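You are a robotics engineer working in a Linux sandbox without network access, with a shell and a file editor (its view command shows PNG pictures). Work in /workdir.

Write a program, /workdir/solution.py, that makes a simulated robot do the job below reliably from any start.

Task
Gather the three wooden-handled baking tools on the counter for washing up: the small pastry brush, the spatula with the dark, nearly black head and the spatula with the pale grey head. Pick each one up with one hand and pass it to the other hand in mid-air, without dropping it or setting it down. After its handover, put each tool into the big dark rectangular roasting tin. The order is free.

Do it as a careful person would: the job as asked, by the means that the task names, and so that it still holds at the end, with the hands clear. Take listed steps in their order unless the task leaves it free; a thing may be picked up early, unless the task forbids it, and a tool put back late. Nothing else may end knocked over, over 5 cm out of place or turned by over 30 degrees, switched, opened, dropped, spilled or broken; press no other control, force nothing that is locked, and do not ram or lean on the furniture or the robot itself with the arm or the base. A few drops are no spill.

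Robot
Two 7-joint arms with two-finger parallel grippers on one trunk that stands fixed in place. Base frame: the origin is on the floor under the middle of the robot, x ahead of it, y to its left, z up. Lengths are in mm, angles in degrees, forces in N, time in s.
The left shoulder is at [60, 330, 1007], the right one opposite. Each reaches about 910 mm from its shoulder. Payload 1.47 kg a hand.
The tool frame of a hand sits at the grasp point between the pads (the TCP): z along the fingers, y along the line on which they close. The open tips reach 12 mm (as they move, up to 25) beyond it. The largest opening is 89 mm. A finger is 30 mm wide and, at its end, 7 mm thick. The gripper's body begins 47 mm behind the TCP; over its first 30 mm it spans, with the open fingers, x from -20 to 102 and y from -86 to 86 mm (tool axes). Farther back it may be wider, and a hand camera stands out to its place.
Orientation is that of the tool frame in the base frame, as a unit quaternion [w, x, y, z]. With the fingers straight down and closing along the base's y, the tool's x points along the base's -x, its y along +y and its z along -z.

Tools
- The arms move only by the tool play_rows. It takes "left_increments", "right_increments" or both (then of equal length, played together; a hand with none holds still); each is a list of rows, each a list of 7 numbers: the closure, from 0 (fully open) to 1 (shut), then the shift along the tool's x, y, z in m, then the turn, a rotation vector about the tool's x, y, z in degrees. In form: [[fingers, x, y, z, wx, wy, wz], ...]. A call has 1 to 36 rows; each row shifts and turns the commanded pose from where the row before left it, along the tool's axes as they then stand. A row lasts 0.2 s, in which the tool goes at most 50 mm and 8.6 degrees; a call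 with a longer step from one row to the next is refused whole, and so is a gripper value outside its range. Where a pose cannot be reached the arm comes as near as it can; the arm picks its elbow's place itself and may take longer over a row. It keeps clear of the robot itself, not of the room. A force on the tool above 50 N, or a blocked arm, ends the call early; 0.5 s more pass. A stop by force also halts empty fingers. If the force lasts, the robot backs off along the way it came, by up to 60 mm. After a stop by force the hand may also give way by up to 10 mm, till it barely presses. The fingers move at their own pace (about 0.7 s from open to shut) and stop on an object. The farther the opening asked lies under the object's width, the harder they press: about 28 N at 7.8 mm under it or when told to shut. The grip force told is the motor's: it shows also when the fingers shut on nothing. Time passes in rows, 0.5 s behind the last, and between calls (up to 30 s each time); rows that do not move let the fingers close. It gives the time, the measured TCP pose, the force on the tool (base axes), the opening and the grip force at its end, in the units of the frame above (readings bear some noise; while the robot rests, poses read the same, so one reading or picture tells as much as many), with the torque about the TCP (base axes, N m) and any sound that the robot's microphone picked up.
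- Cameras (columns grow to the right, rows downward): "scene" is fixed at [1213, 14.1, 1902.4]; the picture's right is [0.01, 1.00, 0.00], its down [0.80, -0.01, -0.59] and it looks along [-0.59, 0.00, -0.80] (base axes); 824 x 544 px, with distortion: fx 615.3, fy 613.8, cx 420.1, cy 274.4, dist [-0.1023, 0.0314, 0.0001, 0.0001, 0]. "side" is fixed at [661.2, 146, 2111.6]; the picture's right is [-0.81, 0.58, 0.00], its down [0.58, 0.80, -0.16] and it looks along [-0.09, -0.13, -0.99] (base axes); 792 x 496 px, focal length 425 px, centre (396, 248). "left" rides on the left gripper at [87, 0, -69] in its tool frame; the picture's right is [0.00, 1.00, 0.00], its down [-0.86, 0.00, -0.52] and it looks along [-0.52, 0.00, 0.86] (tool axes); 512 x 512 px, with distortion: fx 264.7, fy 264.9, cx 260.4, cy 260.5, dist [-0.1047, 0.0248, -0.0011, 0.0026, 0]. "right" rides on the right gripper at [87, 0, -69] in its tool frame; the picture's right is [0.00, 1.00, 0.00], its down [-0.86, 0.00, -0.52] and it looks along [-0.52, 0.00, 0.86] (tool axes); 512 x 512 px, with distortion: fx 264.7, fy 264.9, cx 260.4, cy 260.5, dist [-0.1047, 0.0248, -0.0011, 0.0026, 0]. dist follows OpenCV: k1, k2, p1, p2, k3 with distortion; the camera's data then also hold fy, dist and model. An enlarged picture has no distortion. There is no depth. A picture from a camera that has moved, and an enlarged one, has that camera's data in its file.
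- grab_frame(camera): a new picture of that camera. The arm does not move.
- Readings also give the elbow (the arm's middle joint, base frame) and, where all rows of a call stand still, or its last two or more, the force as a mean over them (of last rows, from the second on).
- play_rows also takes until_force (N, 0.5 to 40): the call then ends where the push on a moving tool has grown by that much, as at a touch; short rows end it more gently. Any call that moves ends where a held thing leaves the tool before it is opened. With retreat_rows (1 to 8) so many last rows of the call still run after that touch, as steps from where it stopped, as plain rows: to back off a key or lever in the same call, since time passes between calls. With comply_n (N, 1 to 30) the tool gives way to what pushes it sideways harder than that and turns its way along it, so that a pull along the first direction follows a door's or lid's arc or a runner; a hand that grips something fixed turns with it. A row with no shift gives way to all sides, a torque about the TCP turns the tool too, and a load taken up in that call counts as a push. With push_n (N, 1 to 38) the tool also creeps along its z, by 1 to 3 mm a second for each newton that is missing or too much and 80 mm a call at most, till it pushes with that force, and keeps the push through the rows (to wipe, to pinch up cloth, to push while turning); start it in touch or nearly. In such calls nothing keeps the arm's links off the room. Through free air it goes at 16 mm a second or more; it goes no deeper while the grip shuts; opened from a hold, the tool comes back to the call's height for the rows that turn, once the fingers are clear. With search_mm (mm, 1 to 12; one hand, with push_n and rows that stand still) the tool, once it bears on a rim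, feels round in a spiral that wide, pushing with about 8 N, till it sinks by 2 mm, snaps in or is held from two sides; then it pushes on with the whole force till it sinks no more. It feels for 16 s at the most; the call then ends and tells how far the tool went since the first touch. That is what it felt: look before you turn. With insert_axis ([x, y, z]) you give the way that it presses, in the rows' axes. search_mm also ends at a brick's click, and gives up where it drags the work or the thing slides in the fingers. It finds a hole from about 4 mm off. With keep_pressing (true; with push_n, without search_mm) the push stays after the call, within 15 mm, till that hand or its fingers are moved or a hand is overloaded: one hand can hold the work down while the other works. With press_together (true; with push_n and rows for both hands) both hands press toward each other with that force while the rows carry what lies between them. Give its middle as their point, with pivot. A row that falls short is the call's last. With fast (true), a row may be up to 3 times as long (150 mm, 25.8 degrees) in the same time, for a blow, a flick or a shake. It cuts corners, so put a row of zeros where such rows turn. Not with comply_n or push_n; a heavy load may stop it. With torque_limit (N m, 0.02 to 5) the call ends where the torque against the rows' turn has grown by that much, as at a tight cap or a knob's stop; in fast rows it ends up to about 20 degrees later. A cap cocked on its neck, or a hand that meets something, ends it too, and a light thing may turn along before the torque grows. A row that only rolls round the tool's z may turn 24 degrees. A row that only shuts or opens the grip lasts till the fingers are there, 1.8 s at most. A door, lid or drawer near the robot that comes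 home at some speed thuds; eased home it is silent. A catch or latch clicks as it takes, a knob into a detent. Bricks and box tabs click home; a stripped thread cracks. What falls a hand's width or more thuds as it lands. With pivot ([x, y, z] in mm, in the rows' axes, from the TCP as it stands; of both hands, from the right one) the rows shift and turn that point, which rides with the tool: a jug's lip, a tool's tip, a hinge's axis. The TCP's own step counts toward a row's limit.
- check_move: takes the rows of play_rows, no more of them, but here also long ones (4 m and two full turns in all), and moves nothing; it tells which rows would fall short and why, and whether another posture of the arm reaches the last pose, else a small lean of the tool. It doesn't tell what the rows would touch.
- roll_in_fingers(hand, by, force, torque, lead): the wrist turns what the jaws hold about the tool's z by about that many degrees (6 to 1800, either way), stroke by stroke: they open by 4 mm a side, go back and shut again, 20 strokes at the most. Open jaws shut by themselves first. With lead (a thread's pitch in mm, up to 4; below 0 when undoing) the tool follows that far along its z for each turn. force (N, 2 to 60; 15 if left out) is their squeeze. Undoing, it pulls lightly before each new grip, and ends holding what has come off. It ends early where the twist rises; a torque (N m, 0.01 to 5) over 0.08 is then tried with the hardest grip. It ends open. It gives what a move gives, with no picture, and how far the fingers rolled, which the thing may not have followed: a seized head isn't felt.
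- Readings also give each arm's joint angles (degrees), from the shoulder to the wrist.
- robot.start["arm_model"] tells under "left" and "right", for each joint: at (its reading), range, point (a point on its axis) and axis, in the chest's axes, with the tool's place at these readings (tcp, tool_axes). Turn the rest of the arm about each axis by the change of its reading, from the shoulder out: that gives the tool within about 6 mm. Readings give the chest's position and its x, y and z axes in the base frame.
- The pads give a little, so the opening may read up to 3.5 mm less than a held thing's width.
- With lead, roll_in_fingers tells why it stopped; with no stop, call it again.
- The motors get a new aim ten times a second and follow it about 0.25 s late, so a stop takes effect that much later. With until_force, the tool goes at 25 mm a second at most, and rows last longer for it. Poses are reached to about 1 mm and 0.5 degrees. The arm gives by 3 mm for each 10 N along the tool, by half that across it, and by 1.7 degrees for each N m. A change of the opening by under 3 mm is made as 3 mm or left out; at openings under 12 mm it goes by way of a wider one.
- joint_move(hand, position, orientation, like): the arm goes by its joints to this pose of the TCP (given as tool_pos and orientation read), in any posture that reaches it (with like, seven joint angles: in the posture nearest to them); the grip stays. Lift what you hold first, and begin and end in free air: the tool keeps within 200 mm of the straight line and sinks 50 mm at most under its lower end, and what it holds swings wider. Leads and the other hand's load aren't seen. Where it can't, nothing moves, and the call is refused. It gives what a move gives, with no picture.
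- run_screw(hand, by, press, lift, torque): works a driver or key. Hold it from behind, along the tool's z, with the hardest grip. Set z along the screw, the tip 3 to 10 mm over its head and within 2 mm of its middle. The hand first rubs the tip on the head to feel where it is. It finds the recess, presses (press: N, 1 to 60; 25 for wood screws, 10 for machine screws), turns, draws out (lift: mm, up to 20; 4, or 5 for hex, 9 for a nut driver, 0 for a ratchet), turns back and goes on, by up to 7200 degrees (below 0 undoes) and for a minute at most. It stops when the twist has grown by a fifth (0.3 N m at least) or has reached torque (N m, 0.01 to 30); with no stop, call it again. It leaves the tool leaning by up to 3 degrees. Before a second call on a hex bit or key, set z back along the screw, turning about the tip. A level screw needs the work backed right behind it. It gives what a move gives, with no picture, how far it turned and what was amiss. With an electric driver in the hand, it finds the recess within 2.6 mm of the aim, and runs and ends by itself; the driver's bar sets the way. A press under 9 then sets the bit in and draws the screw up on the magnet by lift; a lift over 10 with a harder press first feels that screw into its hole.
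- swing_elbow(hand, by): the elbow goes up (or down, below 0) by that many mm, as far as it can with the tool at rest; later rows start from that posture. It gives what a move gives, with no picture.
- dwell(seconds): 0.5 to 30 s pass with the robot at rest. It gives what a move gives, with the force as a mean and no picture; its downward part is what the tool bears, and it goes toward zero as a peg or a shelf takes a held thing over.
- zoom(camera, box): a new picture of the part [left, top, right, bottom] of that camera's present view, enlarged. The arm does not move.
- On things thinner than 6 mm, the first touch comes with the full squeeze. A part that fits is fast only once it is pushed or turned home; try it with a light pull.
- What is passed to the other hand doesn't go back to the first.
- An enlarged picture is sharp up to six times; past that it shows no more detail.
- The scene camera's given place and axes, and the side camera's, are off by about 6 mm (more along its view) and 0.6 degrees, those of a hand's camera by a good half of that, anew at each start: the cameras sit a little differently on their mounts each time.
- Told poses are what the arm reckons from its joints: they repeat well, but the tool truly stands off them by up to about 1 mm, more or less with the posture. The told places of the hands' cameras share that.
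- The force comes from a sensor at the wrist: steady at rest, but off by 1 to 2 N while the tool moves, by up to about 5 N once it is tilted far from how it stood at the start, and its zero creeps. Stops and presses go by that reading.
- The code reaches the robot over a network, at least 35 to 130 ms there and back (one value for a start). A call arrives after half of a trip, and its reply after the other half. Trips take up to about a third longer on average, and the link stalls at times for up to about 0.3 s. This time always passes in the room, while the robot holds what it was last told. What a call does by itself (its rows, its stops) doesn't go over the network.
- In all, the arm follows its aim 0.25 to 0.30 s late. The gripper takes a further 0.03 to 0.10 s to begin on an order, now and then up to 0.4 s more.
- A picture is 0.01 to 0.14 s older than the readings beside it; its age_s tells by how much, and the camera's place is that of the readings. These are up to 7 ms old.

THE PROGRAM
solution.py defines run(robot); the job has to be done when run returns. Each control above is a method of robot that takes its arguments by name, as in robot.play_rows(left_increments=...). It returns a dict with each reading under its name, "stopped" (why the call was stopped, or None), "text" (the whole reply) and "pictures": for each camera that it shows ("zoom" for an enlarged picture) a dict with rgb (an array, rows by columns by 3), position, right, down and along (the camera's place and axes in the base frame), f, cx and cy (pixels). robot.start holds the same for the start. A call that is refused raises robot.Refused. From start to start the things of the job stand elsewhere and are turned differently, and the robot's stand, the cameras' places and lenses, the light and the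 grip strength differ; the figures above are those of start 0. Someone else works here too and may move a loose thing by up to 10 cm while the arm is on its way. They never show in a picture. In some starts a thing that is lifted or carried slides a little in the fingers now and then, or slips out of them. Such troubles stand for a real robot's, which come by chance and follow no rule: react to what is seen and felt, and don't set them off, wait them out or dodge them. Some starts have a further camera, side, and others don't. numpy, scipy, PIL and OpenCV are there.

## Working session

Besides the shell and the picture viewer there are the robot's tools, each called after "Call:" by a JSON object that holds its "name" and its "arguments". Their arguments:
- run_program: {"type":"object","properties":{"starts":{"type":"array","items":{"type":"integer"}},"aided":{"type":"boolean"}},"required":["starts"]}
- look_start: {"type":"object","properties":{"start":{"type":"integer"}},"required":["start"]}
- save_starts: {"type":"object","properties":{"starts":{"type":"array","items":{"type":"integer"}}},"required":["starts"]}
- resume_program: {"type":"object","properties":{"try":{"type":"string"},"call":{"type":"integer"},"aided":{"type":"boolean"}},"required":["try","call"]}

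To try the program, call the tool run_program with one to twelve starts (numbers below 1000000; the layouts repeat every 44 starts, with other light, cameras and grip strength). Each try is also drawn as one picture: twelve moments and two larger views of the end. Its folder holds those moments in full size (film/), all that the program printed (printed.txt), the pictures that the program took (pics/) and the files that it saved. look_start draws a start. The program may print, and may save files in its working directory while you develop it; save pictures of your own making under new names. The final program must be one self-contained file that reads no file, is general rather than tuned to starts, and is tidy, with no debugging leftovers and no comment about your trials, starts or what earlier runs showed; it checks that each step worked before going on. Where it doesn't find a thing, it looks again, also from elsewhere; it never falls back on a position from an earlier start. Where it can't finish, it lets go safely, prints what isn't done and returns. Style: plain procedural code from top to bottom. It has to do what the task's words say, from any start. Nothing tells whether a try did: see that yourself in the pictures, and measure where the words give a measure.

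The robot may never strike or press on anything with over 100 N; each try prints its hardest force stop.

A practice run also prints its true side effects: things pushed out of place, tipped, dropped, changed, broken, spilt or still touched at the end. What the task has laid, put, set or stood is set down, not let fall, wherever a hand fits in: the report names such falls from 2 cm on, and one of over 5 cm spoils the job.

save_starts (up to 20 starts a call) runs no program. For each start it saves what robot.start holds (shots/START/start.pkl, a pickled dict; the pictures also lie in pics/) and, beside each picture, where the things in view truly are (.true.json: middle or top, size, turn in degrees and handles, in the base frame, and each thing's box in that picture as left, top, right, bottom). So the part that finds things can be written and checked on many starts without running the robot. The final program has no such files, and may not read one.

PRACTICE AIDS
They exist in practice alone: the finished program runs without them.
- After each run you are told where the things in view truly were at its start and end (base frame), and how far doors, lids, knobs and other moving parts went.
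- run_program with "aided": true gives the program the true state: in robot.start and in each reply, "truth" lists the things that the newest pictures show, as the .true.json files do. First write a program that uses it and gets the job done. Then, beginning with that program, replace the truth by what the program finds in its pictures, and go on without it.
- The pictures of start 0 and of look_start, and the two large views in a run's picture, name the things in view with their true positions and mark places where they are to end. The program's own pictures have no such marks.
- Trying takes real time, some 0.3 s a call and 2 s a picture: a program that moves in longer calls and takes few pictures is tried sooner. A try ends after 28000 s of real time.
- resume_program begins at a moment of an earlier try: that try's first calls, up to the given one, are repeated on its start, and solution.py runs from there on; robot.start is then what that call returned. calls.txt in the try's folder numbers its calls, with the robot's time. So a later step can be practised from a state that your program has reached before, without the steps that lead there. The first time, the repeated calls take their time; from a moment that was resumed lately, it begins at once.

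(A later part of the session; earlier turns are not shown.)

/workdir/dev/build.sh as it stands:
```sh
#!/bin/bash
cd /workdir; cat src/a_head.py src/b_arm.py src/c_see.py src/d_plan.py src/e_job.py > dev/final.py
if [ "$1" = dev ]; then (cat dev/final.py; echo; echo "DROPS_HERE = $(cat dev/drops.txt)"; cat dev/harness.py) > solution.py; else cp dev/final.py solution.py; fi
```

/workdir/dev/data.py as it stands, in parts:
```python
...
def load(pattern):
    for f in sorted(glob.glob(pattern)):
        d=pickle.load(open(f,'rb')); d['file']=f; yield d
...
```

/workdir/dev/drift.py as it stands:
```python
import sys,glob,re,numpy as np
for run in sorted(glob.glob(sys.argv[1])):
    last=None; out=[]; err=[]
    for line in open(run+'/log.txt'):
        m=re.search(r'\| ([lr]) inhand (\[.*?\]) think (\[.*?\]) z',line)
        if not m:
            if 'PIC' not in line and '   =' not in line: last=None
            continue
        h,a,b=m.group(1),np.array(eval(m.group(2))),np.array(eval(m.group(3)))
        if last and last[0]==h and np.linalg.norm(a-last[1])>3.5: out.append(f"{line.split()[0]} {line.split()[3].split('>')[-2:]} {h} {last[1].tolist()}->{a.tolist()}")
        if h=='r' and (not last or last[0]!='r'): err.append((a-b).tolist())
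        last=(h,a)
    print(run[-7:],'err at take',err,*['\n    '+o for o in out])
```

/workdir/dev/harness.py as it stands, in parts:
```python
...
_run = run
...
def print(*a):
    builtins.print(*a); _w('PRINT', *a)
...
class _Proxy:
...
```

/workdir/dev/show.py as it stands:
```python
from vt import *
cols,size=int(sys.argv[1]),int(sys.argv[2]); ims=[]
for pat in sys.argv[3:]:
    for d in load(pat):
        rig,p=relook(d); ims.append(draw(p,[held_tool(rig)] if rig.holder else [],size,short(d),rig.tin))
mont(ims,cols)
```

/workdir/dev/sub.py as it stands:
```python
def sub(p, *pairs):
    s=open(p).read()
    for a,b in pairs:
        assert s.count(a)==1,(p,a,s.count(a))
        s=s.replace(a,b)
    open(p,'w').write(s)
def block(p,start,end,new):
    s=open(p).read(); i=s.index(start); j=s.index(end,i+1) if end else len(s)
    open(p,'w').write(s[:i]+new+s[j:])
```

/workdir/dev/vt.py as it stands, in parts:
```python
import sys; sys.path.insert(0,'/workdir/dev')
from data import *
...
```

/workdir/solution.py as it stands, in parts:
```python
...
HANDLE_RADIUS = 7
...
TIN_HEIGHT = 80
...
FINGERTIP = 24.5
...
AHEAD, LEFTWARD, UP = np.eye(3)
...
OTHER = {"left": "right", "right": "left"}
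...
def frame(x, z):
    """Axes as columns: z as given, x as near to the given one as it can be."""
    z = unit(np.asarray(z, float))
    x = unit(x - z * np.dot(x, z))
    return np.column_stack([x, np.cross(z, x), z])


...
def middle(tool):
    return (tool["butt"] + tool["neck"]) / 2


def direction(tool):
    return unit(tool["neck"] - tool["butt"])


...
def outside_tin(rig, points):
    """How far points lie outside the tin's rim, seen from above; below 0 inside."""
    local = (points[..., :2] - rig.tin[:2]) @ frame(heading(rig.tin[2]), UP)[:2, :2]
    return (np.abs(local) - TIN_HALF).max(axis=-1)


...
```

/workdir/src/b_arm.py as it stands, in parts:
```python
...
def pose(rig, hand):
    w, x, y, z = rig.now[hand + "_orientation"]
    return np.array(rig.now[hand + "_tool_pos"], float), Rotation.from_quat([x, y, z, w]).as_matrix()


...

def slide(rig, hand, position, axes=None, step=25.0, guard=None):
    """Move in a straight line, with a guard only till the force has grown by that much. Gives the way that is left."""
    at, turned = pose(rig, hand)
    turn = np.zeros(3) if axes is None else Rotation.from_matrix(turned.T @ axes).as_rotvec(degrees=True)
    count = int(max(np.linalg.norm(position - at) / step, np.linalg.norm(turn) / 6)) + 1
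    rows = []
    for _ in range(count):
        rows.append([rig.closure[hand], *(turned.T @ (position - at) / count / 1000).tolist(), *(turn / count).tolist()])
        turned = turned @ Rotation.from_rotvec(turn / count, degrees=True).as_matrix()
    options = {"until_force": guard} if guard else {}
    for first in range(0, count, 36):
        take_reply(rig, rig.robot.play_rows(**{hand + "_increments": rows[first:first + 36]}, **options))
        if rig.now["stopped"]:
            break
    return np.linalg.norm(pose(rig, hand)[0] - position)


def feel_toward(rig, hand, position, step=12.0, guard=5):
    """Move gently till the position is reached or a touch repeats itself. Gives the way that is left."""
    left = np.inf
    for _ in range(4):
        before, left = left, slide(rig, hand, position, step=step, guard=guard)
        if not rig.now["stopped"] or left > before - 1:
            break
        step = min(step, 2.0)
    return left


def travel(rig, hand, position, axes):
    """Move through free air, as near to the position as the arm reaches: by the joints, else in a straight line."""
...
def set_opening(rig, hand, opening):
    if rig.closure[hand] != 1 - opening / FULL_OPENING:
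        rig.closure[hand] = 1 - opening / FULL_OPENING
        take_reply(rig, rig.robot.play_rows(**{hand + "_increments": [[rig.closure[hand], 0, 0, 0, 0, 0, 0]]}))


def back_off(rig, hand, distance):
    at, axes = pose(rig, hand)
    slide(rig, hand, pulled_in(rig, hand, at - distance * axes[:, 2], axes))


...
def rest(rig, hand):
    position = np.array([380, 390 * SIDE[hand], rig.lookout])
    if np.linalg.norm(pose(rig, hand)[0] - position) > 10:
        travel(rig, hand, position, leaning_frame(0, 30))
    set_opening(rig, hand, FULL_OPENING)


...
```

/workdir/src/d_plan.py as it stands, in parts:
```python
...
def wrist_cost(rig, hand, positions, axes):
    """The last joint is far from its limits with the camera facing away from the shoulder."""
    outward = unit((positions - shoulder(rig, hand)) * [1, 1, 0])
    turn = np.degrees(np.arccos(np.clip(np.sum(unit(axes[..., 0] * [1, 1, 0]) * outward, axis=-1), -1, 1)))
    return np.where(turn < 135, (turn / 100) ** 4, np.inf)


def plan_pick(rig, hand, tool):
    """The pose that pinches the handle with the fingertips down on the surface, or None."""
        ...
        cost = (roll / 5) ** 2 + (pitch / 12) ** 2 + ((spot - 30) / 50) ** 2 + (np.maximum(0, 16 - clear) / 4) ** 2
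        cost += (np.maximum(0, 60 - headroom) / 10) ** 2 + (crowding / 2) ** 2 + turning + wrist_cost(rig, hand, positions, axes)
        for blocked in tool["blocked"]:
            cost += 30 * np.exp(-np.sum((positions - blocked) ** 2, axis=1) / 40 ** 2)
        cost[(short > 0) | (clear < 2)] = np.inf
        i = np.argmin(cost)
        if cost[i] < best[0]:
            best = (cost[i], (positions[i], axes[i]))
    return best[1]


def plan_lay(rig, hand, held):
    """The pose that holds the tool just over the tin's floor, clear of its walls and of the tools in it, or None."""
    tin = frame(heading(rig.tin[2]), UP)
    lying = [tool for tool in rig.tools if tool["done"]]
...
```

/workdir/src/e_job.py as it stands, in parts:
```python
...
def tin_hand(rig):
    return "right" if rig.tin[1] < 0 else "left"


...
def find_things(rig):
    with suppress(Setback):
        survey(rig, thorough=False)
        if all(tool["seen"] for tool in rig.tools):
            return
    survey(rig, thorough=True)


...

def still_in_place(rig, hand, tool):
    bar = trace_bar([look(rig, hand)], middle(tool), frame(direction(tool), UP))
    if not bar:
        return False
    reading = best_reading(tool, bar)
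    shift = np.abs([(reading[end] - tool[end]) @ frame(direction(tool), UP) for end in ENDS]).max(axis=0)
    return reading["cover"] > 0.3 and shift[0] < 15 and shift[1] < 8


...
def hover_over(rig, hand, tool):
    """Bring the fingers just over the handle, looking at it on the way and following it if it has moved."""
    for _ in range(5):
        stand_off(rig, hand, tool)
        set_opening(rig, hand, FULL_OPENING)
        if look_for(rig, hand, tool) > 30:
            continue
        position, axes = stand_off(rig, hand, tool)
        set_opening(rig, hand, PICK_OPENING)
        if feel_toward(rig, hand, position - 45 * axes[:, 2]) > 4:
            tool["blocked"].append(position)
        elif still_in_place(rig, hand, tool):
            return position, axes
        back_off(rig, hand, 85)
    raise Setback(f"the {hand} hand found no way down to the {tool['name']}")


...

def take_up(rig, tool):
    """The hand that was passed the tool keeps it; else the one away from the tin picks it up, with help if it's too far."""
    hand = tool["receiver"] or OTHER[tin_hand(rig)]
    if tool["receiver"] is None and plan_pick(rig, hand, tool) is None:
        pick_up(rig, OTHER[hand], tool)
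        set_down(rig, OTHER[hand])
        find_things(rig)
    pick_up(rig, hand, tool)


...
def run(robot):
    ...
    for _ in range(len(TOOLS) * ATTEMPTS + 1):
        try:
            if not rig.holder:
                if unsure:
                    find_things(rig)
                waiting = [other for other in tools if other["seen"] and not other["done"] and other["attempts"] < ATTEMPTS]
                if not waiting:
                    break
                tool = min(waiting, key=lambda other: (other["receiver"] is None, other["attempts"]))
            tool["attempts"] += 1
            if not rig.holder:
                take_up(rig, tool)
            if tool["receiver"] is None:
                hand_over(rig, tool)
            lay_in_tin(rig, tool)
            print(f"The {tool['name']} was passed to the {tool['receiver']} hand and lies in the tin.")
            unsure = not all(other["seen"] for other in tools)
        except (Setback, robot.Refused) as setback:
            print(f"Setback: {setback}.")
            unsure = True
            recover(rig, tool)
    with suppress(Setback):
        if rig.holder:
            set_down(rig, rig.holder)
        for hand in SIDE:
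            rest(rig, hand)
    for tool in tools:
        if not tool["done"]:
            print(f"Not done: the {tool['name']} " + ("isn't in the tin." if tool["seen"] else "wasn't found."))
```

```bash
cd /workdir; cat > /tmp/e.py <<'E'
import sys; sys.path.insert(0,'/workdir/dev')
from sub import *
sub('src/b_arm.py',
 ('def slide(rig, hand, position, axes=None, step=25.0, guard=None):\n    """Move in a straight line, with a guard only till the force has grown by that much. Gives the way that is left."""',
  'def slide(rig, hand, position, axes=None, step=25.0, **options):\n    """Move in a straight line, with any options of play_rows. Gives the way that is left."""'),
 ('    options = {"until_force": guard} if guard else {}\n',''),
 ('slide(rig, hand, position, step=step, guard=guard)','slide(rig, hand, position, step=step, until_force=guard)'))
sub('src/e_job.py',
 ('def still_in_place(rig, hand, tool):\n','def still_in_place(rig, hand, tool, slack):\n    """Whether the handle lies under the fingers, and within this slack of its place lengthwise."""\n'),
 ('shift[0] < 15 and','shift[0] < slack and'),
 ('    for _ in range(5):\n        stand_off','    for slack in (15, 30, 45, 45, 45):\n        stand_off'),
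 ('still_in_place(rig, hand, tool):\n            return','still_in_place(rig, hand, tool, slack):\n            return'),
 ('def take_up(rig, tool):', '''def draw_from_wall(rig, hand, tool):
    """Press the shut fingers' tips on the handle and slide the tool away from the tin's outer wall."""
    spot, across = tool["neck"] - 30 * direction(tool), np.cross(UP, direction(tool))
    away = max((across, -across), key=lambda way: outside_tin(rig, spot + 50 * way))
    axes = min((frame(away, -UP), frame(-away, -UP)), key=lambda axes: wrist_cost(rig, hand, spot, axes))
    top = spot + 6 * away + (HANDLE_RADIUS + FINGERTIP) * UP
    travel(rig, hand, top + 170 * UP, axes)
    set_opening(rig, hand, 0)
    slide(rig, hand, top + TIN_HEIGHT * UP, axes)
    if feel_toward(rig, hand, top + 12 * UP) < 4 and feel_toward(rig, hand, top - 8 * UP, step=1.6, guard=3) < 16:
        slide(rig, hand, pose(rig, hand)[0] + 70 * away, step=5, push_n=6)
    back_off(rig, hand, 170)
    rest(rig, hand)


def take_up(rig, tool):'''),
 ('''    hand = tool["receiver"] or OTHER[tin_hand(rig)]
''','''    hand = tool["receiver"] or OTHER[tin_hand(rig)]
    if 0 < outside_tin(rig, middle(tool)) < 60 and plan_pick(rig, hand, tool) is None:
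        draw_from_wall(rig, tin_hand(rig), tool)
        find_things(rig)
'''),
 ('key=lambda other: (other["receiver"] is None, other["attempts"]))','key=lambda other: other["attempts"] // 2)'),
 ('''            print(f"The {tool['name']} was passed to the {tool['receiver']} hand and lies in the tin.")\n''',''),
 ('''        if not tool["done"]:
            print(''','''        if tool["done"]:
            print(f"The {tool['name']} was passed to the {tool['receiver']} hand and lies in the tin.")
        else:
            print('''))
sub('src/d_plan.py',('    return best[1]\n\n\n\n\ndef plan_set_down','    return best[1]\n\n\ndef plan_set_down'))
E
python /tmp/e.py; dev/build.sh dev; python -c "import ast;ast.parse(open('solution.py').read())"; grep -n 'INJECT\|PRINT' runs/013_start71/log.txt | cut -c1-150
```

```text
46:INJECT drop hand_over>slide
62:INJECT drop lay_in_tin>lower_into_tin>travel
64:PRINT Setback: the right hand no longer holds the handle.
151:PRINT The pale spatula was passed to the right hand and lies in the tin.
184:INJECT drop lay_in_tin>travel
186:PRINT Setback: the right hand no longer holds the handle.
212:PRINT Setback: the right hand can't get at the pastry brush.
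234:PRINT Setback: the right hand can't get at the pastry brush.
256:PRINT Setback: the right hand can't get at the pastry brush.
278:PRINT Setback: the right hand can't get at the pastry brush.
300:PRINT Setback: the right hand can't get at the pastry brush.
322:PRINT Not done: the pastry brush isn't in the tin.
```

```bash
cd /workdir; cat > dev/drops.txt <<'E'
{68: [('pick_up>back_off', 1), ('present', 3), ('lay_in_tin>travel', 1)],
 71: [('hand_over>slide', 1), ('lower_into_tin>travel', 2), ('lay_in_tin>travel', 2)],
 74: [('lay_in_tin>travel', 1), ('lay_in_tin>travel', 2), ('lay_in_tin>travel', 2)],
 75: [('lay_in_tin>travel', 1), ('lay_in_tin>travel', 2), ('lay_in_tin>travel', 2)]}
E
dev/build.sh dev
```

```text
(no output)
```

Call:
{"name": "run_program", "arguments": {"starts": [68,71,74,75], "aided": true}}

```text
start 68: the program ran to its end; ended at 400 s after 238 calls; force stops 0; side effects: none; picture: runs/014_start68/film.png
truly, at the start (base frame, mm): pastry brush middle [596.0, 4.0, 923.0], turned 79.0 degrees; turkey roaster middle [558.0, -316.0, 955.0], turned -17.0 degrees; spatula middle [516.0, 313.0, 922.0], turned -84.0 degrees; spatula middle [705.0, 341.0, 922.0], turned -20.0 degrees
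truly, at the end (base frame, mm): pastry brush middle [571.0, -267.0, 927.0], turned 163.0 degrees; turkey roaster middle [558.0, -316.0, 955.0], turned -17.0 degrees; spatula middle [556.0, -319.0, 926.0], turned 163.0 degrees; spatula middle [544.0, -358.0, 926.0], turned -18.0 degrees; paper towel roll middle [635.0, -598.0, 1077.0], turned 180.0 degrees; sugar jar middle [479.0, 630.0, 962.0], turned 180.0 degrees
truly, parts that move: tortilla press lid turns from 0 (shut) to 100 (open) degrees: 100 at the start, 100 to 100 on the way, 100 at the end; salad spinner crank turns from 0 (shut) to 360 (open) degrees: -0 at the start, -0 to -0 on the way, -0 at the end; salad spinner lid turns from 0 (shut) to 100 (open) degrees: -0 at the start, -0 to -0 on the way, -0 at the end; nut cracker lever turns from -60 (shut) to 0 (open) degrees: -60 at the start, -60 to -60 on the way, -60 at the end; spinner basket turns from 0 (shut) to 360 (open) degrees: -0 at the start, -0 to -0 on the way, -0 at the end
(test: drop at ['pick_up', 'back_off', 'slide'] )
Setback: the left hand no longer holds the handle.
(test: drop at ['hand_over', 'present', 'travel'] )
(test: drop at ['lay_in_tin', 'travel'] )
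Setback: the right hand no longer holds the handle.
The dark spatula was passed to the right hand and lies in the tin.
The pale spatula was passed to the right hand and lies in the tin.
The pastry brush was passed to the right hand and lies in the tin.

start 71: the program ran to its end; ended at 382 s after 214 calls; force stops 0; side effects: none; picture: runs/014_start71/film.png
truly, at the start (base frame, mm): pastry brush middle [696.0, -2.0, 923.0], turned -57.0 degrees; turkey roaster middle [497.0, -312.0, 955.0], turned 95.0 degrees; spatula middle [493.0, 18.0, 922.0], turned 82.0 degrees; spatula middle [706.0, 363.0, 922.0], turned 159.0 degrees
truly, at the end (base frame, mm): pastry brush middle [497.0, -310.0, 927.0], turned -87.0 degrees; turkey roaster middle [497.0, -312.0, 955.0], turned 95.0 degrees; spatula middle [425.0, -304.0, 926.0], turned 94.0 degrees; spatula middle [543.0, -304.0, 926.0], turned 94.0 degrees; paper towel roll middle [635.0, -598.0, 1077.0], turned -180.0 degrees; sugar jar middle [478.0, 630.0, 962.0], turned 180.0 degrees
truly, parts that move: tortilla press lid turns from 0 (shut) to 100 (open) degrees: 100 at the start, 100 to 100 on the way, 100 at the end; nut cracker lever turns from -60 (shut) to 0 (open) degrees: -60 at the start, -60 to -60 on the way, -60 at the end; salad spinner crank turns from 0 (shut) to 360 (open) degrees: -0 at the start, -0 to -0 on the way, -0 at the end; salad spinner lid turns from 0 (shut) to 100 (open) degrees: -0 at the start, -0 to -0 on the way, -0 at the end; spinner basket turns from 0 (shut) to 360 (open) degrees: -0 at the start, -0 to -0 on the way, -0 at the end
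(test: drop at ['hand_over', 'slide'] )
(test: drop at ['lay_in_tin', 'lower_into_tin', 'travel'] )
Setback: the right hand no longer holds the handle.
(test: drop at ['lay_in_tin', 'travel'] )
Setback: the right hand no longer holds the handle.
The dark spatula was passed to the right hand and lies in the tin.
The pale spatula was passed to the right hand and lies in the tin.
The pastry brush was passed to the right hand and lies in the tin.

start 74: the program ran to its end; ended at 494 s after 275 calls; force stops 0; side effects: none; picture: runs/014_start74/film.png
truly, at the start (base frame, mm): pastry brush middle [817.0, 57.0, 923.0], turned -89.0 degrees; turkey roaster middle [656.0, -301.0, 955.0], turned 114.0 degrees; spatula middle [660.0, -22.0, 922.0], turned 170.0 degrees; spatula middle [649.0, 353.0, 922.0], turned -173.0 degrees
truly, at the end (base frame, mm): pastry brush middle [660.0, -308.0, 927.0], turned 114.0 degrees; turkey roaster middle [656.0, -301.0, 955.0], turned 114.0 degrees; spatula middle [596.0, -327.0, 926.0], turned 113.0 degrees; spatula middle [716.0, -274.0, 926.0], turned 116.0 degrees; sugar jar middle [579.0, 630.0, 962.0], turned 180.0 degrees
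truly, parts that move: tortilla press lid turns from 0 (shut) to 100 (open) degrees: 100 at the start, 100 to 100 on the way, 100 at the end; salad spinner crank turns from 0 (shut) to 360 (open) degrees: -0 at the start, -0 to -0 on the way, -0 at the end; salad spinner lid turns from 0 (shut) to 100 (open) degrees: -0 at the start, -0 to -0 on the way, -0 at the end; spinner basket turns from 0 (shut) to 360 (open) degrees: -0 at the start, -0 to -0 on the way, -0 at the end
(test: drop at ['lay_in_tin', 'travel'] )
Setback: the right hand no longer holds the handle.
(test: drop at ['lay_in_tin', 'travel'] )
Setback: the right hand no longer holds the handle.
(test: drop at ['lay_in_tin', 'travel'] )
Setback: the right hand no longer holds the handle.
The dark spatula was passed to the right hand and lies in the tin.
The pale spatula was passed to the right hand and lies in the tin.
The pastry brush was passed to the right hand and lies in the tin.

start 75: the program ran to its end; ended at 584 s after 324 calls; force stops 0; side effects: none; picture: runs/014_start75/film.png
truly, at the start (base frame, mm): pastry brush middle [675.0, -81.0, 923.0], turned -80.0 degrees; turkey roaster middle [629.0, -362.0, 955.0], turned 179.0 degrees; spatula middle [583.0, -49.0, 922.0], turned 90.0 degrees; spatula middle [653.0, 270.0, 922.0], turned 9.0 degrees
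truly, at the end (base frame, mm): pastry brush middle [630.0, -352.0, 927.0], turned -2.0 degrees; turkey roaster middle [629.0, -362.0, 955.0], turned 179.0 degrees; spatula middle [631.0, -294.0, 926.0], turned 179.0 degrees; spatula middle [635.0, -417.0, 926.0], turned 0.0 degrees; sugar jar middle [579.0, 630.0, 962.0], turned 180.0 degrees
truly, parts that move: tortilla press lid turns from 0 (shut) to 100 (open) degrees: 100 at the start, 100 to 100 on the way, 100 at the end
(test: drop at ['lay_in_tin', 'travel'] )
Setback: the right hand no longer holds the handle.
(test: drop at ['lay_in_tin', 'travel'] )
Setback: the right hand no longer holds the handle.
(test: drop at ['lay_in_tin', 'travel'] )
Setback: the right hand no longer holds the handle.
The dark spatula was passed to the right hand and lies in the tin.
The pale spatula was passed to the right hand and lies in the tin.
The pastry brush was passed to the right hand and lies in the tin.
```

```bash
cd /workdir; for s in 68 71 74 75; do echo == $s; grep -n 'draw_from_wall' runs/014_start$s/log.txt | cut -c1-200; grep -A0 'identify [0-9]* bars; .*|.*|' runs/014_start$s/log.txt | head -0; done; grep -n 'identify\|draw_from_wall>rest>trav' runs/014_start71/log.txt | tail -8 | cut -c1-220
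```

```text
== 68
== 71
== 74
== 75
24:   = identify 2 bars; spatula [487, -20, 921] 82 sc 4.6 cov 0.98 pale -0.4 | None | brush [683, 23, 921] -56 sc 3.1 cov 0.94 pale 0.0
89:   = identify 3 bars; spatula [428, -347, 922] 94 sc 4.8 cov 1.00 pale -1.0 | spatula [743, 349, 922] 159 sc 4.7 cov 0.99 pale 1.0 | brush [684, 18, 922] -57 sc 4.3 cov 0.99 pale 0.9
93:   = identify 1 bars; spatula [741, 349, 922] 159 sc 4.8 cov 1.00 pale 1.0 | None | None
150:   = identify 2 bars; spatula [547, -344, 926] 94 sc 4.7 cov 0.99 pale 1.0 | spatula [430, -344, 926] 94 sc 4.7 cov 0.99 pale 0.4
154:   = identify 1 bars; brush [682, 20, 922] -57 sc 3.7 cov 0.91 pale 0.7 | None | None
210:   = identify 4 bars; spatula [428, -347, 922] 94 sc 4.8 cov 1.00 pale -1.0 | spatula [547, -353, 922] 94 sc 4.8 cov 1.00 pale 0.8 | brush [545, -109, 922] 10 sc 4.4 cov 1.00 pale 0.9
214:   = identify 3 bars; brush [541, -110, 922] 9 sc 4.4 cov 1.00 pale 0.7 | spatula [424, -356, 922] 94 sc 3.7 cov 1.00 pale -1.0 | spatula [545, -358, 922] 94 sc 4.4 cov 1.00 pale 0.2
258:   = identify 3 bars; brush [496, -285, 926] -87 sc 4.4 cov 1.00 pale 0.9 | spatula [430, -344, 926] 94 sc 4.7 cov 0.99 pale 0.4 | spatula [547, -344, 926] 94 sc 4.7 cov 0.99 pale 1.0
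```

View /workdir/runs/014_start71/film.png

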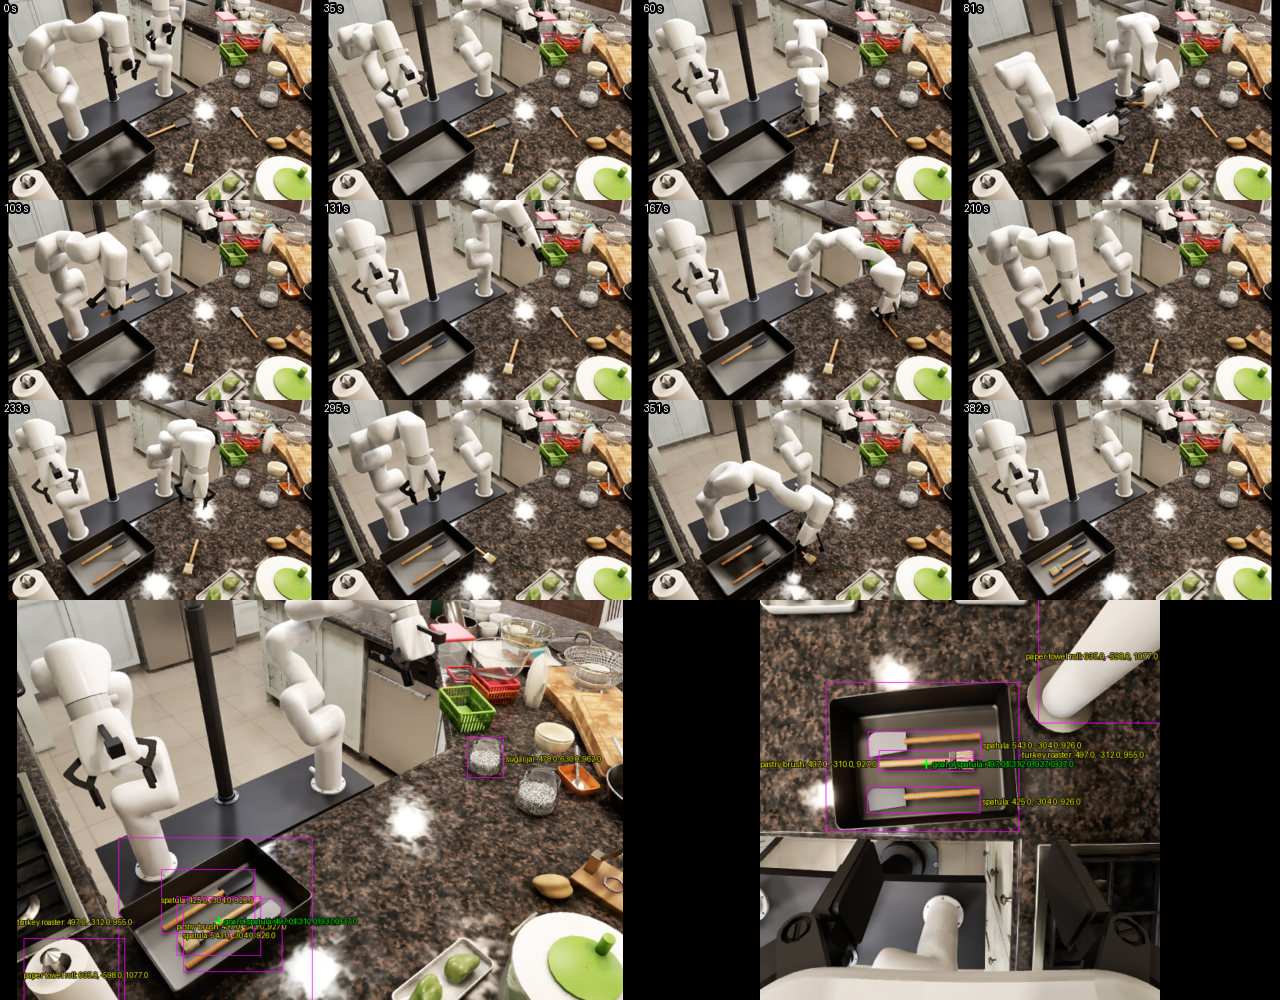

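```bash
cd /workdir; sed -n 184,194p runs/013_start71/log.txt | cut -c1-160; sed -n 150,166p runs/013_start71/calls.txt | cut -c1-140; ls shots | head -50 | tr '\n' ' '
```

```text
INJECT drop lay_in_tin>travel
151 272.9 r lay_in_tin>travel [545, -82, 1125] F [0.0, 0.2, -0.4] w 89.0 0.0 q [27, 16, 0, 70, 0, 94, 27]   | r inhand [25, 36, 202] think [59, 0, 12] z [914.0,
PRINT Setback: the right hand no longer holds the handle.
152 274.5 r recover [545, -82, 1125] F [0.0, 0.1, -0.5] w 89.0 0.0 q [27, 16, 0, 70, 0, 94, 27]   
153 275.7 r recover>set_opening [545, -82, 1125] F [0.0, 0.2, -0.4] w 89.0 35.8 q [27, 16, 0, 70, 0, 94, 27]   
154 277.4 r recover>back_off>slide [509, -100, 1226] F [-0.2, 0.4, -0.1] w 89.0 35.8 q [27, 18, 1, 49, 0, 113, 27]   
155 279.5 r recover>rest>travel [380, -390, 1264] F [0.2, 0.2, -0.3] w 89.0 35.8 q [-15, -43, 0, 114, 8, 80, -15]   
156 280.7 r recover>rest>set_opening [380, -390, 1265] F [0.2, 0.5, -0.4] w 89.0 88.3 q [-15, -43, 0, 114, 8, 80, -15]   
157 282.5 r find_things>survey>travel [480, -260, 1265] F [0.3, 0.2, -0.3] w 89.0 88.3 q [5, 4, 5, 61, 0, 115, 10]   
158 PIC 34 right survey counter 915.4 tin [496.0, -309.0, -86.0]
159 284.5 r find_things>survey>travel [520, -300, 1265] F [0.0, 0.2, -0.6] w 89.0 88.3 q [17, -9, 2, 86, -30, 90, 66]   
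150 261.6 s play_rows
151 262.8 s play_rows
152 264.2 s play_rows
153 266.7 s joint_move
154 267.9 s play_rows
155 270.7 s joint_move
156 271.7 s play_rows
157 272.9 s play_rows
158 274.5 s dwell
159 275.7 s play_rows
160 277.4 s play_rows
161 279.5 s joint_move
162 280.7 s play_rows
163 282.5 s joint_move
164 282.6 s grab_frame
165 284.5 s joint_move
166 284.6 s grab_frame
0 1 10 11 12 13 14 15 16 17 18 19 2 20 21 22 23 24 25 26 27 28 29 3 30 31 4 5 6 7 8 9 
```

```bash
cd /workdir; echo '{}' > dev/drops.txt; dev/build.sh dev; cat > dev/resume_tail.py <<'E'

_find_things = find_things
def find_things(rig):
    if rig.counter is None:
        for t in rig.tools: t['receiver'] = 'right'
    _find_things(rig)
def run(robot):
    p = _Proxy(robot)
    builtins.print(sorted(robot.start), sorted(robot.start.get('pictures', {})))
    if 'arm_model' not in p.start:
        s0 = pickle.load(open('/workdir/shots/27/start.pkl', 'rb'))
        p.start = dict(s0, **{k: v for k, v in robot.start.items() if k != 'pictures'})
    _run(p)
E
cat dev/resume_tail.py >> solution.py
```

```text
(no output)
```

Call:
{"name": "resume_program", "arguments": {"try": "013_start71", "call": 162, "aided": true}}

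```text
start 71: the program ran to its end; ended at 432 s after 85 calls; force stops 0; side effects: none; picture: runs/015_start71/film.png
truly, at the start (base frame, mm): pastry brush middle [696.0, -2.0, 923.0], turned -57.0 degrees; turkey roaster middle [497.0, -312.0, 955.0], turned 95.0 degrees; spatula middle [493.0, 18.0, 922.0], turned 82.0 degrees; spatula middle [706.0, 363.0, 922.0], turned 159.0 degrees
truly, at the end (base frame, mm): pastry brush middle [497.0, -308.0, 927.0], turned -86.0 degrees; turkey roaster middle [497.0, -312.0, 955.0], turned 95.0 degrees; spatula middle [441.0, -303.0, 926.0], turned 94.0 degrees; spatula middle [544.0, -303.0, 926.0], turned 94.0 degrees; paper towel roll middle [635.0, -598.0, 1077.0], turned -180.0 degrees; sugar jar middle [478.0, 630.0, 962.0], turned 180.0 degrees
truly, parts that move: food box cabinet drawer slides from 0 (shut) to 450 (open) mm: 0 at the start, 0 to 0 on the way, 0 at the end; cutlery cabinet top drawer slides from 0 (shut) to 450 (open) mm: 0 at the start, 0 to 0 on the way, 0 at the end; tortilla press lid turns from 0 (shut) to 100 (open) degrees: 100 at the start, 100 to 100 on the way, 100 at the end; nut cracker lever turns from -60 (shut) to 0 (open) degrees: -60 at the start, -60 to -60 on the way, -60 at the end; cutlery cabinet second drawer slides from 0 (shut) to 450 (open) mm: 0 at the start, 0 to 0 on the way, 0 at the end; salad spinner crank turns from 0 (shut) to 360 (open) degrees: -0 at the start, -0 to -0 on the way, -0 at the end; salad spinner lid turns from 0 (shut) to 100 (open) degrees: -0 at the start, -0 to -0 on the way, -0 at the end; spinner basket turns from 0 (shut) to 360 (open) degrees: -0 at the start, -0 to -0 on the way, -0 at the end
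['arm_model', 'chest axes', 'chest position', 'left_elbow', 'left_ft_force', 'left_ft_torque', 'left_gripper_force', 'left_gripper_width', 'left_joint angles', 'left_mean force', 'left_orientation', 'left_tool_pos', 'pictures', "right joints allow a turn about the tool's z of", 'right_elbow', 'right_ft_force', 'right_ft_torque', 'right_gripper_force', 'right_gripper_width', 'right_joint angles', 'right_mean force', 'right_orientation', 'right_tool_pos', 'stopped', 't', 'text', 'truth'] []
The dark spatula was passed to the right hand and lies in the tin.
The pale spatula was passed to the right hand and lies in the tin.
The pastry brush was passed to the right hand and lies in the tin.
```

```bash
cd /workdir; grep -n 'draw_from\|identify\|REFUSED' runs/015_start71/log.txt | cut -c1-230
```

```text
20:   = identify 3 bars; spatula [443, -346, 922] 94 sc 4.8 cov 1.00 pale -1.0 | spatula [548, -353, 922] 94 sc 4.8 cov 1.00 pale 0.8 | brush [546, -120, 922] 6 sc 4.4 cov 1.00 pale 0.8
21:18 319.8 r take_up>draw_from_wall>travel [588, -111, 1124] F [-0.3, 0.1, -0.4] w 89.0 88.3 q [22, 23, 1, 60, 0, 97, -73]   
22:19 322.0 r take_up>draw_from_wall>set_opening [587, -110, 1124] F [-0.2, 0.3, -0.3] w 89.0 0.0 q [22, 23, 1, 60, 0, 96, -73]   
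23:20 323.4 r take_up>draw_from_wall>slide [588, -110, 1034] F [-0.1, -0.2, 0.1] w 89.0 0.0 q [21, 19, 2, 81, 0, 80, -73]   
24:21 326.7 r take_up>draw_from_wall>feel_toward>slide [588, -110, 965] F [-0.1, 0.1, -0.1] w 89.0 0.0 q [21, 20, 2, 91, -1, 69, -73]   
25:22 329.4 r take_up>draw_from_wall>feel_toward>slide [588, -110, 954] F [-0.2, -0.1, 0.6] w 89.0 0.0 q [21, 20, 2, 93, -1, 67, -73] stopped in row 10 (right hand): the force on the tool changed by as much as was asked; the  
26:23 330.6 r take_up>draw_from_wall>feel_toward>slide [588, -110, 954] F [-0.2, -0.1, 0.5] w 89.0 0.0 q [21, 20, 2, 93, -1, 67, -73] stopped in row 3 (right hand): the force on the tool changed by as much as was asked; the   
27:24 334.2 r take_up>draw_from_wall>slide [582, -41, 954] F [-0.5, -3.2, 6.5] w 89.0 0.0 q [26, 25, 4, 85, -2, 69, -66]   
28:25 336.2 r take_up>draw_from_wall>back_off>slide [576, -42, 1118] F [-0.2, 0.1, -0.8] w 89.0 0.0 q [26, 29, 5, 53, -3, 98, -66]   
29:26 338.4 r take_up>draw_from_wall>rest>travel [380, -390, 1264] F [-0.3, 0.5, -0.3] w 89.0 0.0 q [-16, -43, 0, 114, 8, 80, -15]   
30:27 340.0 r take_up>draw_from_wall>rest>set_opening [380, -390, 1264] F [-0.2, 0.3, -0.6] w 89.0 88.3 q [-15, -43, 0, 114, 8, 80, -15]   
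50:   = identify 4 bars; spatula [443, -346, 922] 94 sc 4.8 cov 1.00 pale -1.0 | spatula [548, -353, 922] 94 sc 4.8 cov 1.00 pale 0.8 | brush [541, -49, 922] -5 sc 4.4 cov 1.00 pale 0.7
54:   = identify 1 bars; brush [539, -49, 922] -5 sc 4.3 cov 0.98 pale 0.6 | None | None
64:   = identify 1 bars; brush [531, 14, 922] -3 sc 4.4 cov 1.00 pale 0.8 | None | None
67:   = identify 1 bars; brush [529, 13, 922] -3 sc 4.0 cov 0.93 pale 0.7 | None | None
107:   = identify 3 bars; brush [495, -282, 926] -86 sc 3.6 cov 1.00 pale 0.8 | spatula [444, -342, 926] 94 sc 4.7 cov 0.99 pale 0.6 | spatula [548, -343, 926] 94 sc 4.7 cov 0.99 pale 1.0
```

```bash
cd /workdir; sed -n 50,80p runs/015_start71/log.txt | cut -c1-200; python dev/show.py 4 400 'runs/015_start71/data/01[5-9]*look*' 'runs/015_start71/data/01[5-9]*still*'
```

```text
   = identify 4 bars; spatula [443, -346, 922] 94 sc 4.8 cov 1.00 pale -1.0 | spatula [548, -353, 922] 94 sc 4.8 cov 1.00 pale 0.8 | brush [541, -49, 922] -5 sc 4.4 cov 1.00 pale 0.7
45 376.2 r take_up>pick_up>hover_over>stand_off>travel [558, -54, 1151] F [0.1, 0.1, -0.5] w 89.0 88.3 q [29, 28, 1, 48, -2, 105, 34]   
46 378.2 r take_up>pick_up>hover_over>stand_off>travel [572, -46, 1070] F [-0.3, 0.2, -0.6] w 89.0 88.3 q [29, 24, 1, 67, -2, 89, 35]   
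47 PIC 15 right lookfor counter 915.2 tin [496.0, -309.0, -86.0]
   = identify 1 bars; brush [539, -49, 922] -5 sc 4.3 cov 0.98 pale 0.6 | None | None
48 379.4 r take_up>pick_up>hover_over>stand_off>travel [570, -46, 1070] F [-0.1, 0.2, -1.0] w 89.0 88.3 q [29, 24, 1, 68, -2, 89, 35]   
49 380.6 r take_up>pick_up>hover_over>set_opening [570, -46, 1070] F [0.1, 0.1, -0.6] w 89.0 35.8 q [29, 24, 1, 68, -2, 89, 35]   
50 384.5 r take_up>pick_up>hover_over>feel_toward>slide [569, -50, 986] F [0.1, 0.2, -0.5] w 89.0 36.5 q [29, 22, 1, 84, -2, 74, 35]   
51 PIC 16 right stillinplace counter 915.2 tin [496.0, -309.0, -86.0]
   = still_in_place False
52 386.0 r take_up>pick_up>hover_over>back_off>slide [570, -48, 1070] F [0.1, 0.3, -0.9] w 89.0 36.5 q [29, 24, 1, 68, -2, 89, 35]   
53 387.0 r take_up>pick_up>hover_over>stand_off>travel [570, -47, 1070] F [-0.1, 0.1, -0.8] w 89.0 36.5 q [29, 24, 1, 68, -2, 89, 35]   
54 388.4 r take_up>pick_up>hover_over>set_opening [570, -47, 1070] F [-0.1, 0.0, -0.6] w 89.0 89.0 q [29, 24, 1, 68, -2, 89, 35]   
55 PIC 17 right lookfor counter 915.2 tin [496.0, -309.0, -86.0]
   = identify 1 bars; brush [531, 14, 922] -3 sc 4.4 cov 1.00 pale 0.8 | None | None
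56 389.7 r take_up>pick_up>hover_over>stand_off>travel [573, 12, 1069] F [-0.2, 0.1, -0.3] w 89.0 89.0 q [32, 32, 3, 56, -2, 92, 38]   
57 PIC 18 right lookfor counter 915.2 tin [496.0, -309.0, -86.0]
   = identify 1 bars; brush [529, 13, 922] -3 sc 4.0 cov 0.93 pale 0.7 | None | None
58 390.9 r take_up>pick_up>hover_over>stand_off>travel [572, 11, 1070] F [0.1, 0.2, -0.5] w 89.0 89.0 q [32, 32, 3, 56, -2, 92, 38]   
59 392.1 r take_up>pick_up>hover_over>set_opening [572, 11, 1070] F [0.4, 0.2, -0.4] w 89.0 35.8 q [32, 32, 3, 56, -1, 92, 38]   
60 396.1 r take_up>pick_up>hover_over>feel_toward>slide [571, 11, 985] F [0.1, 0.1, -0.4] w 89.0 35.8 q [31, 29, 3, 74, -1, 76, 38]   
61 PIC 19 right stillinplace counter 915.2 tin [496.0, -309.0, -86.0]
   = still_in_place True
62 398.1 r take_up>pick_up>feel_toward>slide [572, 11, 952] F [0.0, 0.2, -0.5] w 89.0 35.8 q [33, 30, 0, 79, 0, 71, 37]   
63 400.9 r take_up>pick_up>feel_toward>slide [572, 11, 940] F [0.0, 0.1, 0.0] w 89.0 35.8 q [33, 30, 0, 81, 0, 70, 37] stopped in row 11 (right hand): the force on the tool changed by as much as was a
64 402.2 r take_up>pick_up>feel_toward>slide [572, 11, 940] F [0.0, 0.3, -0.1] w 89.0 35.8 q [33, 30, 0, 80, 0, 70, 37] stopped in row 3 (right hand): the force on the tool changed by as much as was a
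65 403.4 r take_up>pick_up>set_opening [572, 11, 940] F [0.5, -0.4, 1.1] w 89.0 14.1 q [33, 30, 0, 80, 0, 70, 37]   
66 404.8 r take_up>pick_up>slide [571, 11, 983] F [0.0, 0.1, -1.1] w 89.0 14.1 q [33, 29, 0, 75, 0, 76, 37]   | r inhand [-15, 0, 18] think [-15, 0, 18] z [957.0, 974.0]
67 406.4 r take_up>pick_up>back_off>slide [571, 11, 1083] F [0.3, 0.1, -1.2] w 89.0 14.1 q [33, 33, 1, 52, 0, 95, 37]   | r inhand [-15, 0, 18] think [-15, 0, 18] z [1057.0, 1074.0]
68 407.3 r lay_in_tin>travel [551, -3, 1124] F [0.2, 0.1, -1.0] w 89.0 14.1 q [33, 30, 1, 50, 0, 100, 37]   | r inhand [-16, 0, 17] think [-15, 0, 18] z [1098.0, 1115.0]
69 409.4 r lay_in_tin>lower_into_tin>look_over_tin>travel [461, -309, 1265] F [-0.2, 0.2, -1.0] w 89.0 14.1 q [4, -33, 0, 110, -2, 70, 5]   | r inhand [-15, -1, 18] think [-15, 0, 18] z [1180.0, 1303.
```

View /workdir/viz/a.png

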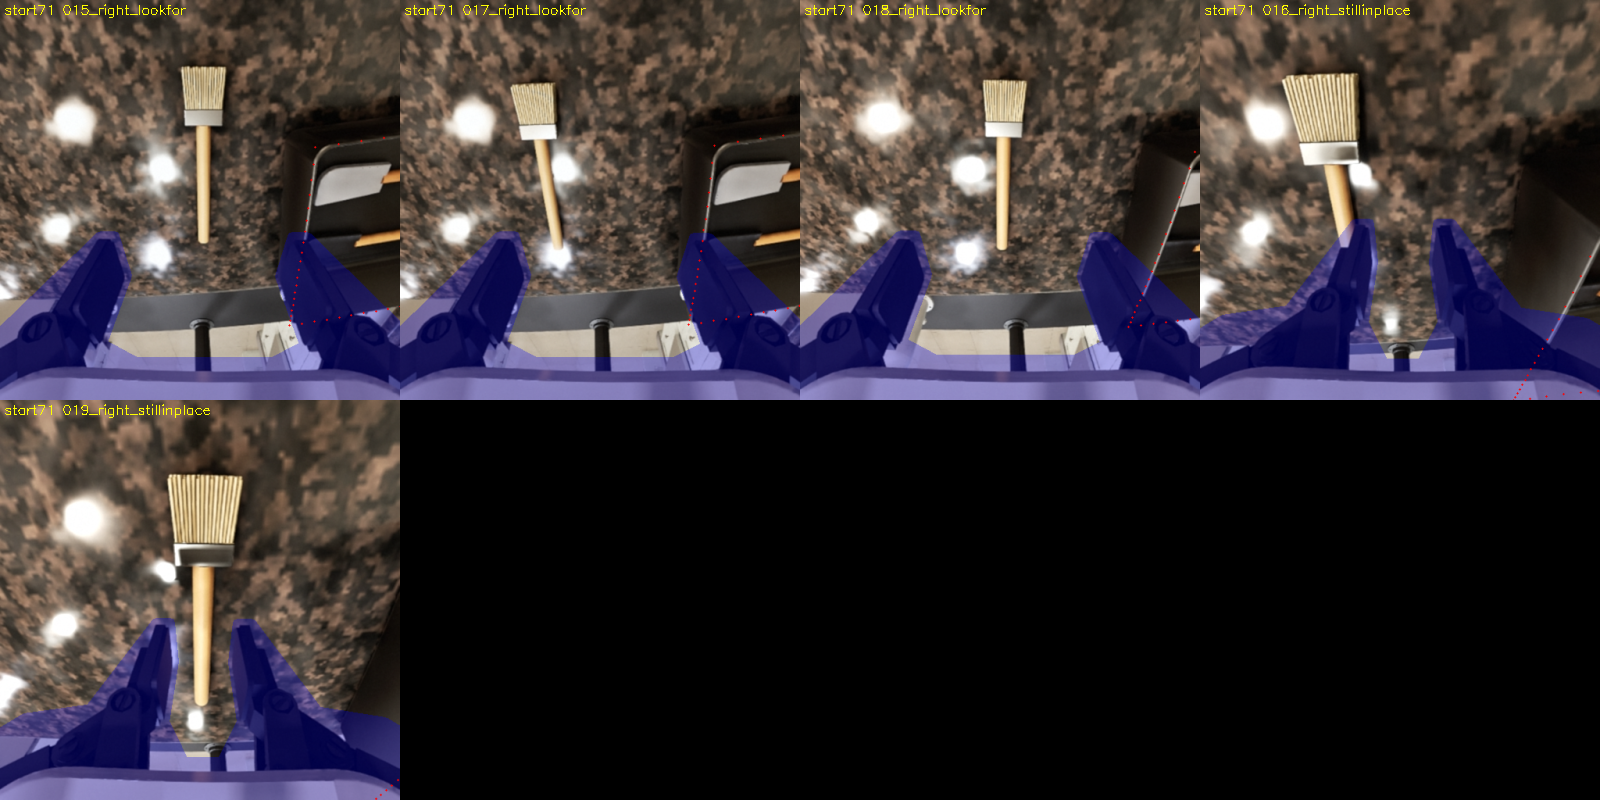

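```bash
cd /workdir; python dev/drift.py 'runs/014_start*' | tail -40; dev/build.sh; python - <<'E'
import ast,re,collections
src=open('/workdir/solution.py').read(); t=ast.parse(src)
names=collections.Counter(n.id for n in ast.walk(t) if isinstance(n,ast.Name) and isinstance(n.ctx,ast.Load))
for n in t.body:
    ds=[]
    if isinstance(n,(ast.FunctionDef,ast.ClassDef)): ds=[n.name]
    elif isinstance(n,ast.Assign): ds=[x.id for x in ast.walk(n.targets[0]) if isinstance(x,ast.Name)]
    elif isinstance(n,(ast.Import,ast.ImportFrom)): ds=[a.asname or a.name for a in n.names]
    for d in ds:
        if not names[d]: print('unused',d)
for f in ast.walk(t):
    if isinstance(f,ast.FunctionDef):
        loads={n.id for n in ast.walk(f) if isinstance(n,ast.Name) and isinstance(n.ctx,ast.Load)}
        st={n.id for n in ast.walk(f) if isinstance(n,ast.Name) and isinstance(n.ctx,ast.Store)}|{a.arg for a in f.args.args}
        if st-loads-{'_'}: print(f.name,st-loads)
L=src.split('\n'); print(len(L), [(i+1,len(l)) for i,l in enumerate(L) if len(l)>120])
E
```

```text
start68 err at take [[-3, 0, 0], [20, 9, 182], [0, -2, 0], [-4, -1, 0], [-1, 0, 1]]
start71 err at take [[-20, 1, 1], [-19, -21, 160], [-3, 0, -1], [-7, 0, 0], [-34, 22, 190], [1, -1, 0]]
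start74 err at take [[-3, 0, 1], [-6, -2, 191], [-2, 1, 0], [-4, 0, 0], [-25, 4, 192], [-1, 1, 0], [-4, 0, 1], [-9, -46, 189], [6, 0, 0]]
start75 err at take [[-3, 1, -2], [-13, 5, 190], [-1, 1, -1], [1, -1, -2], [-4, -5, 183], [5, 1, -7], [-7, 0, -1], [-34, 30, 190], [-1, 0, 0]]
unused run
plan_lay {'pitch'}
1029 [(198, 121), (224, 121), (306, 124), (324, 127), (339, 121), (360, 122), (380, 127), (384, 129), (393, 125), (422, 123), (487, 126), (499, 132), (519, 143), (523, 128), (534, 125), (552, 124), (559, 125), (576, 122), (608, 134), (613, 129), (629, 129), (638, 143), (640, 127), (658, 127), (672, 122), (687, 124), (723, 121), (776, 121), (829, 124), (866, 126), (868, 127), (1004, 124)]
```

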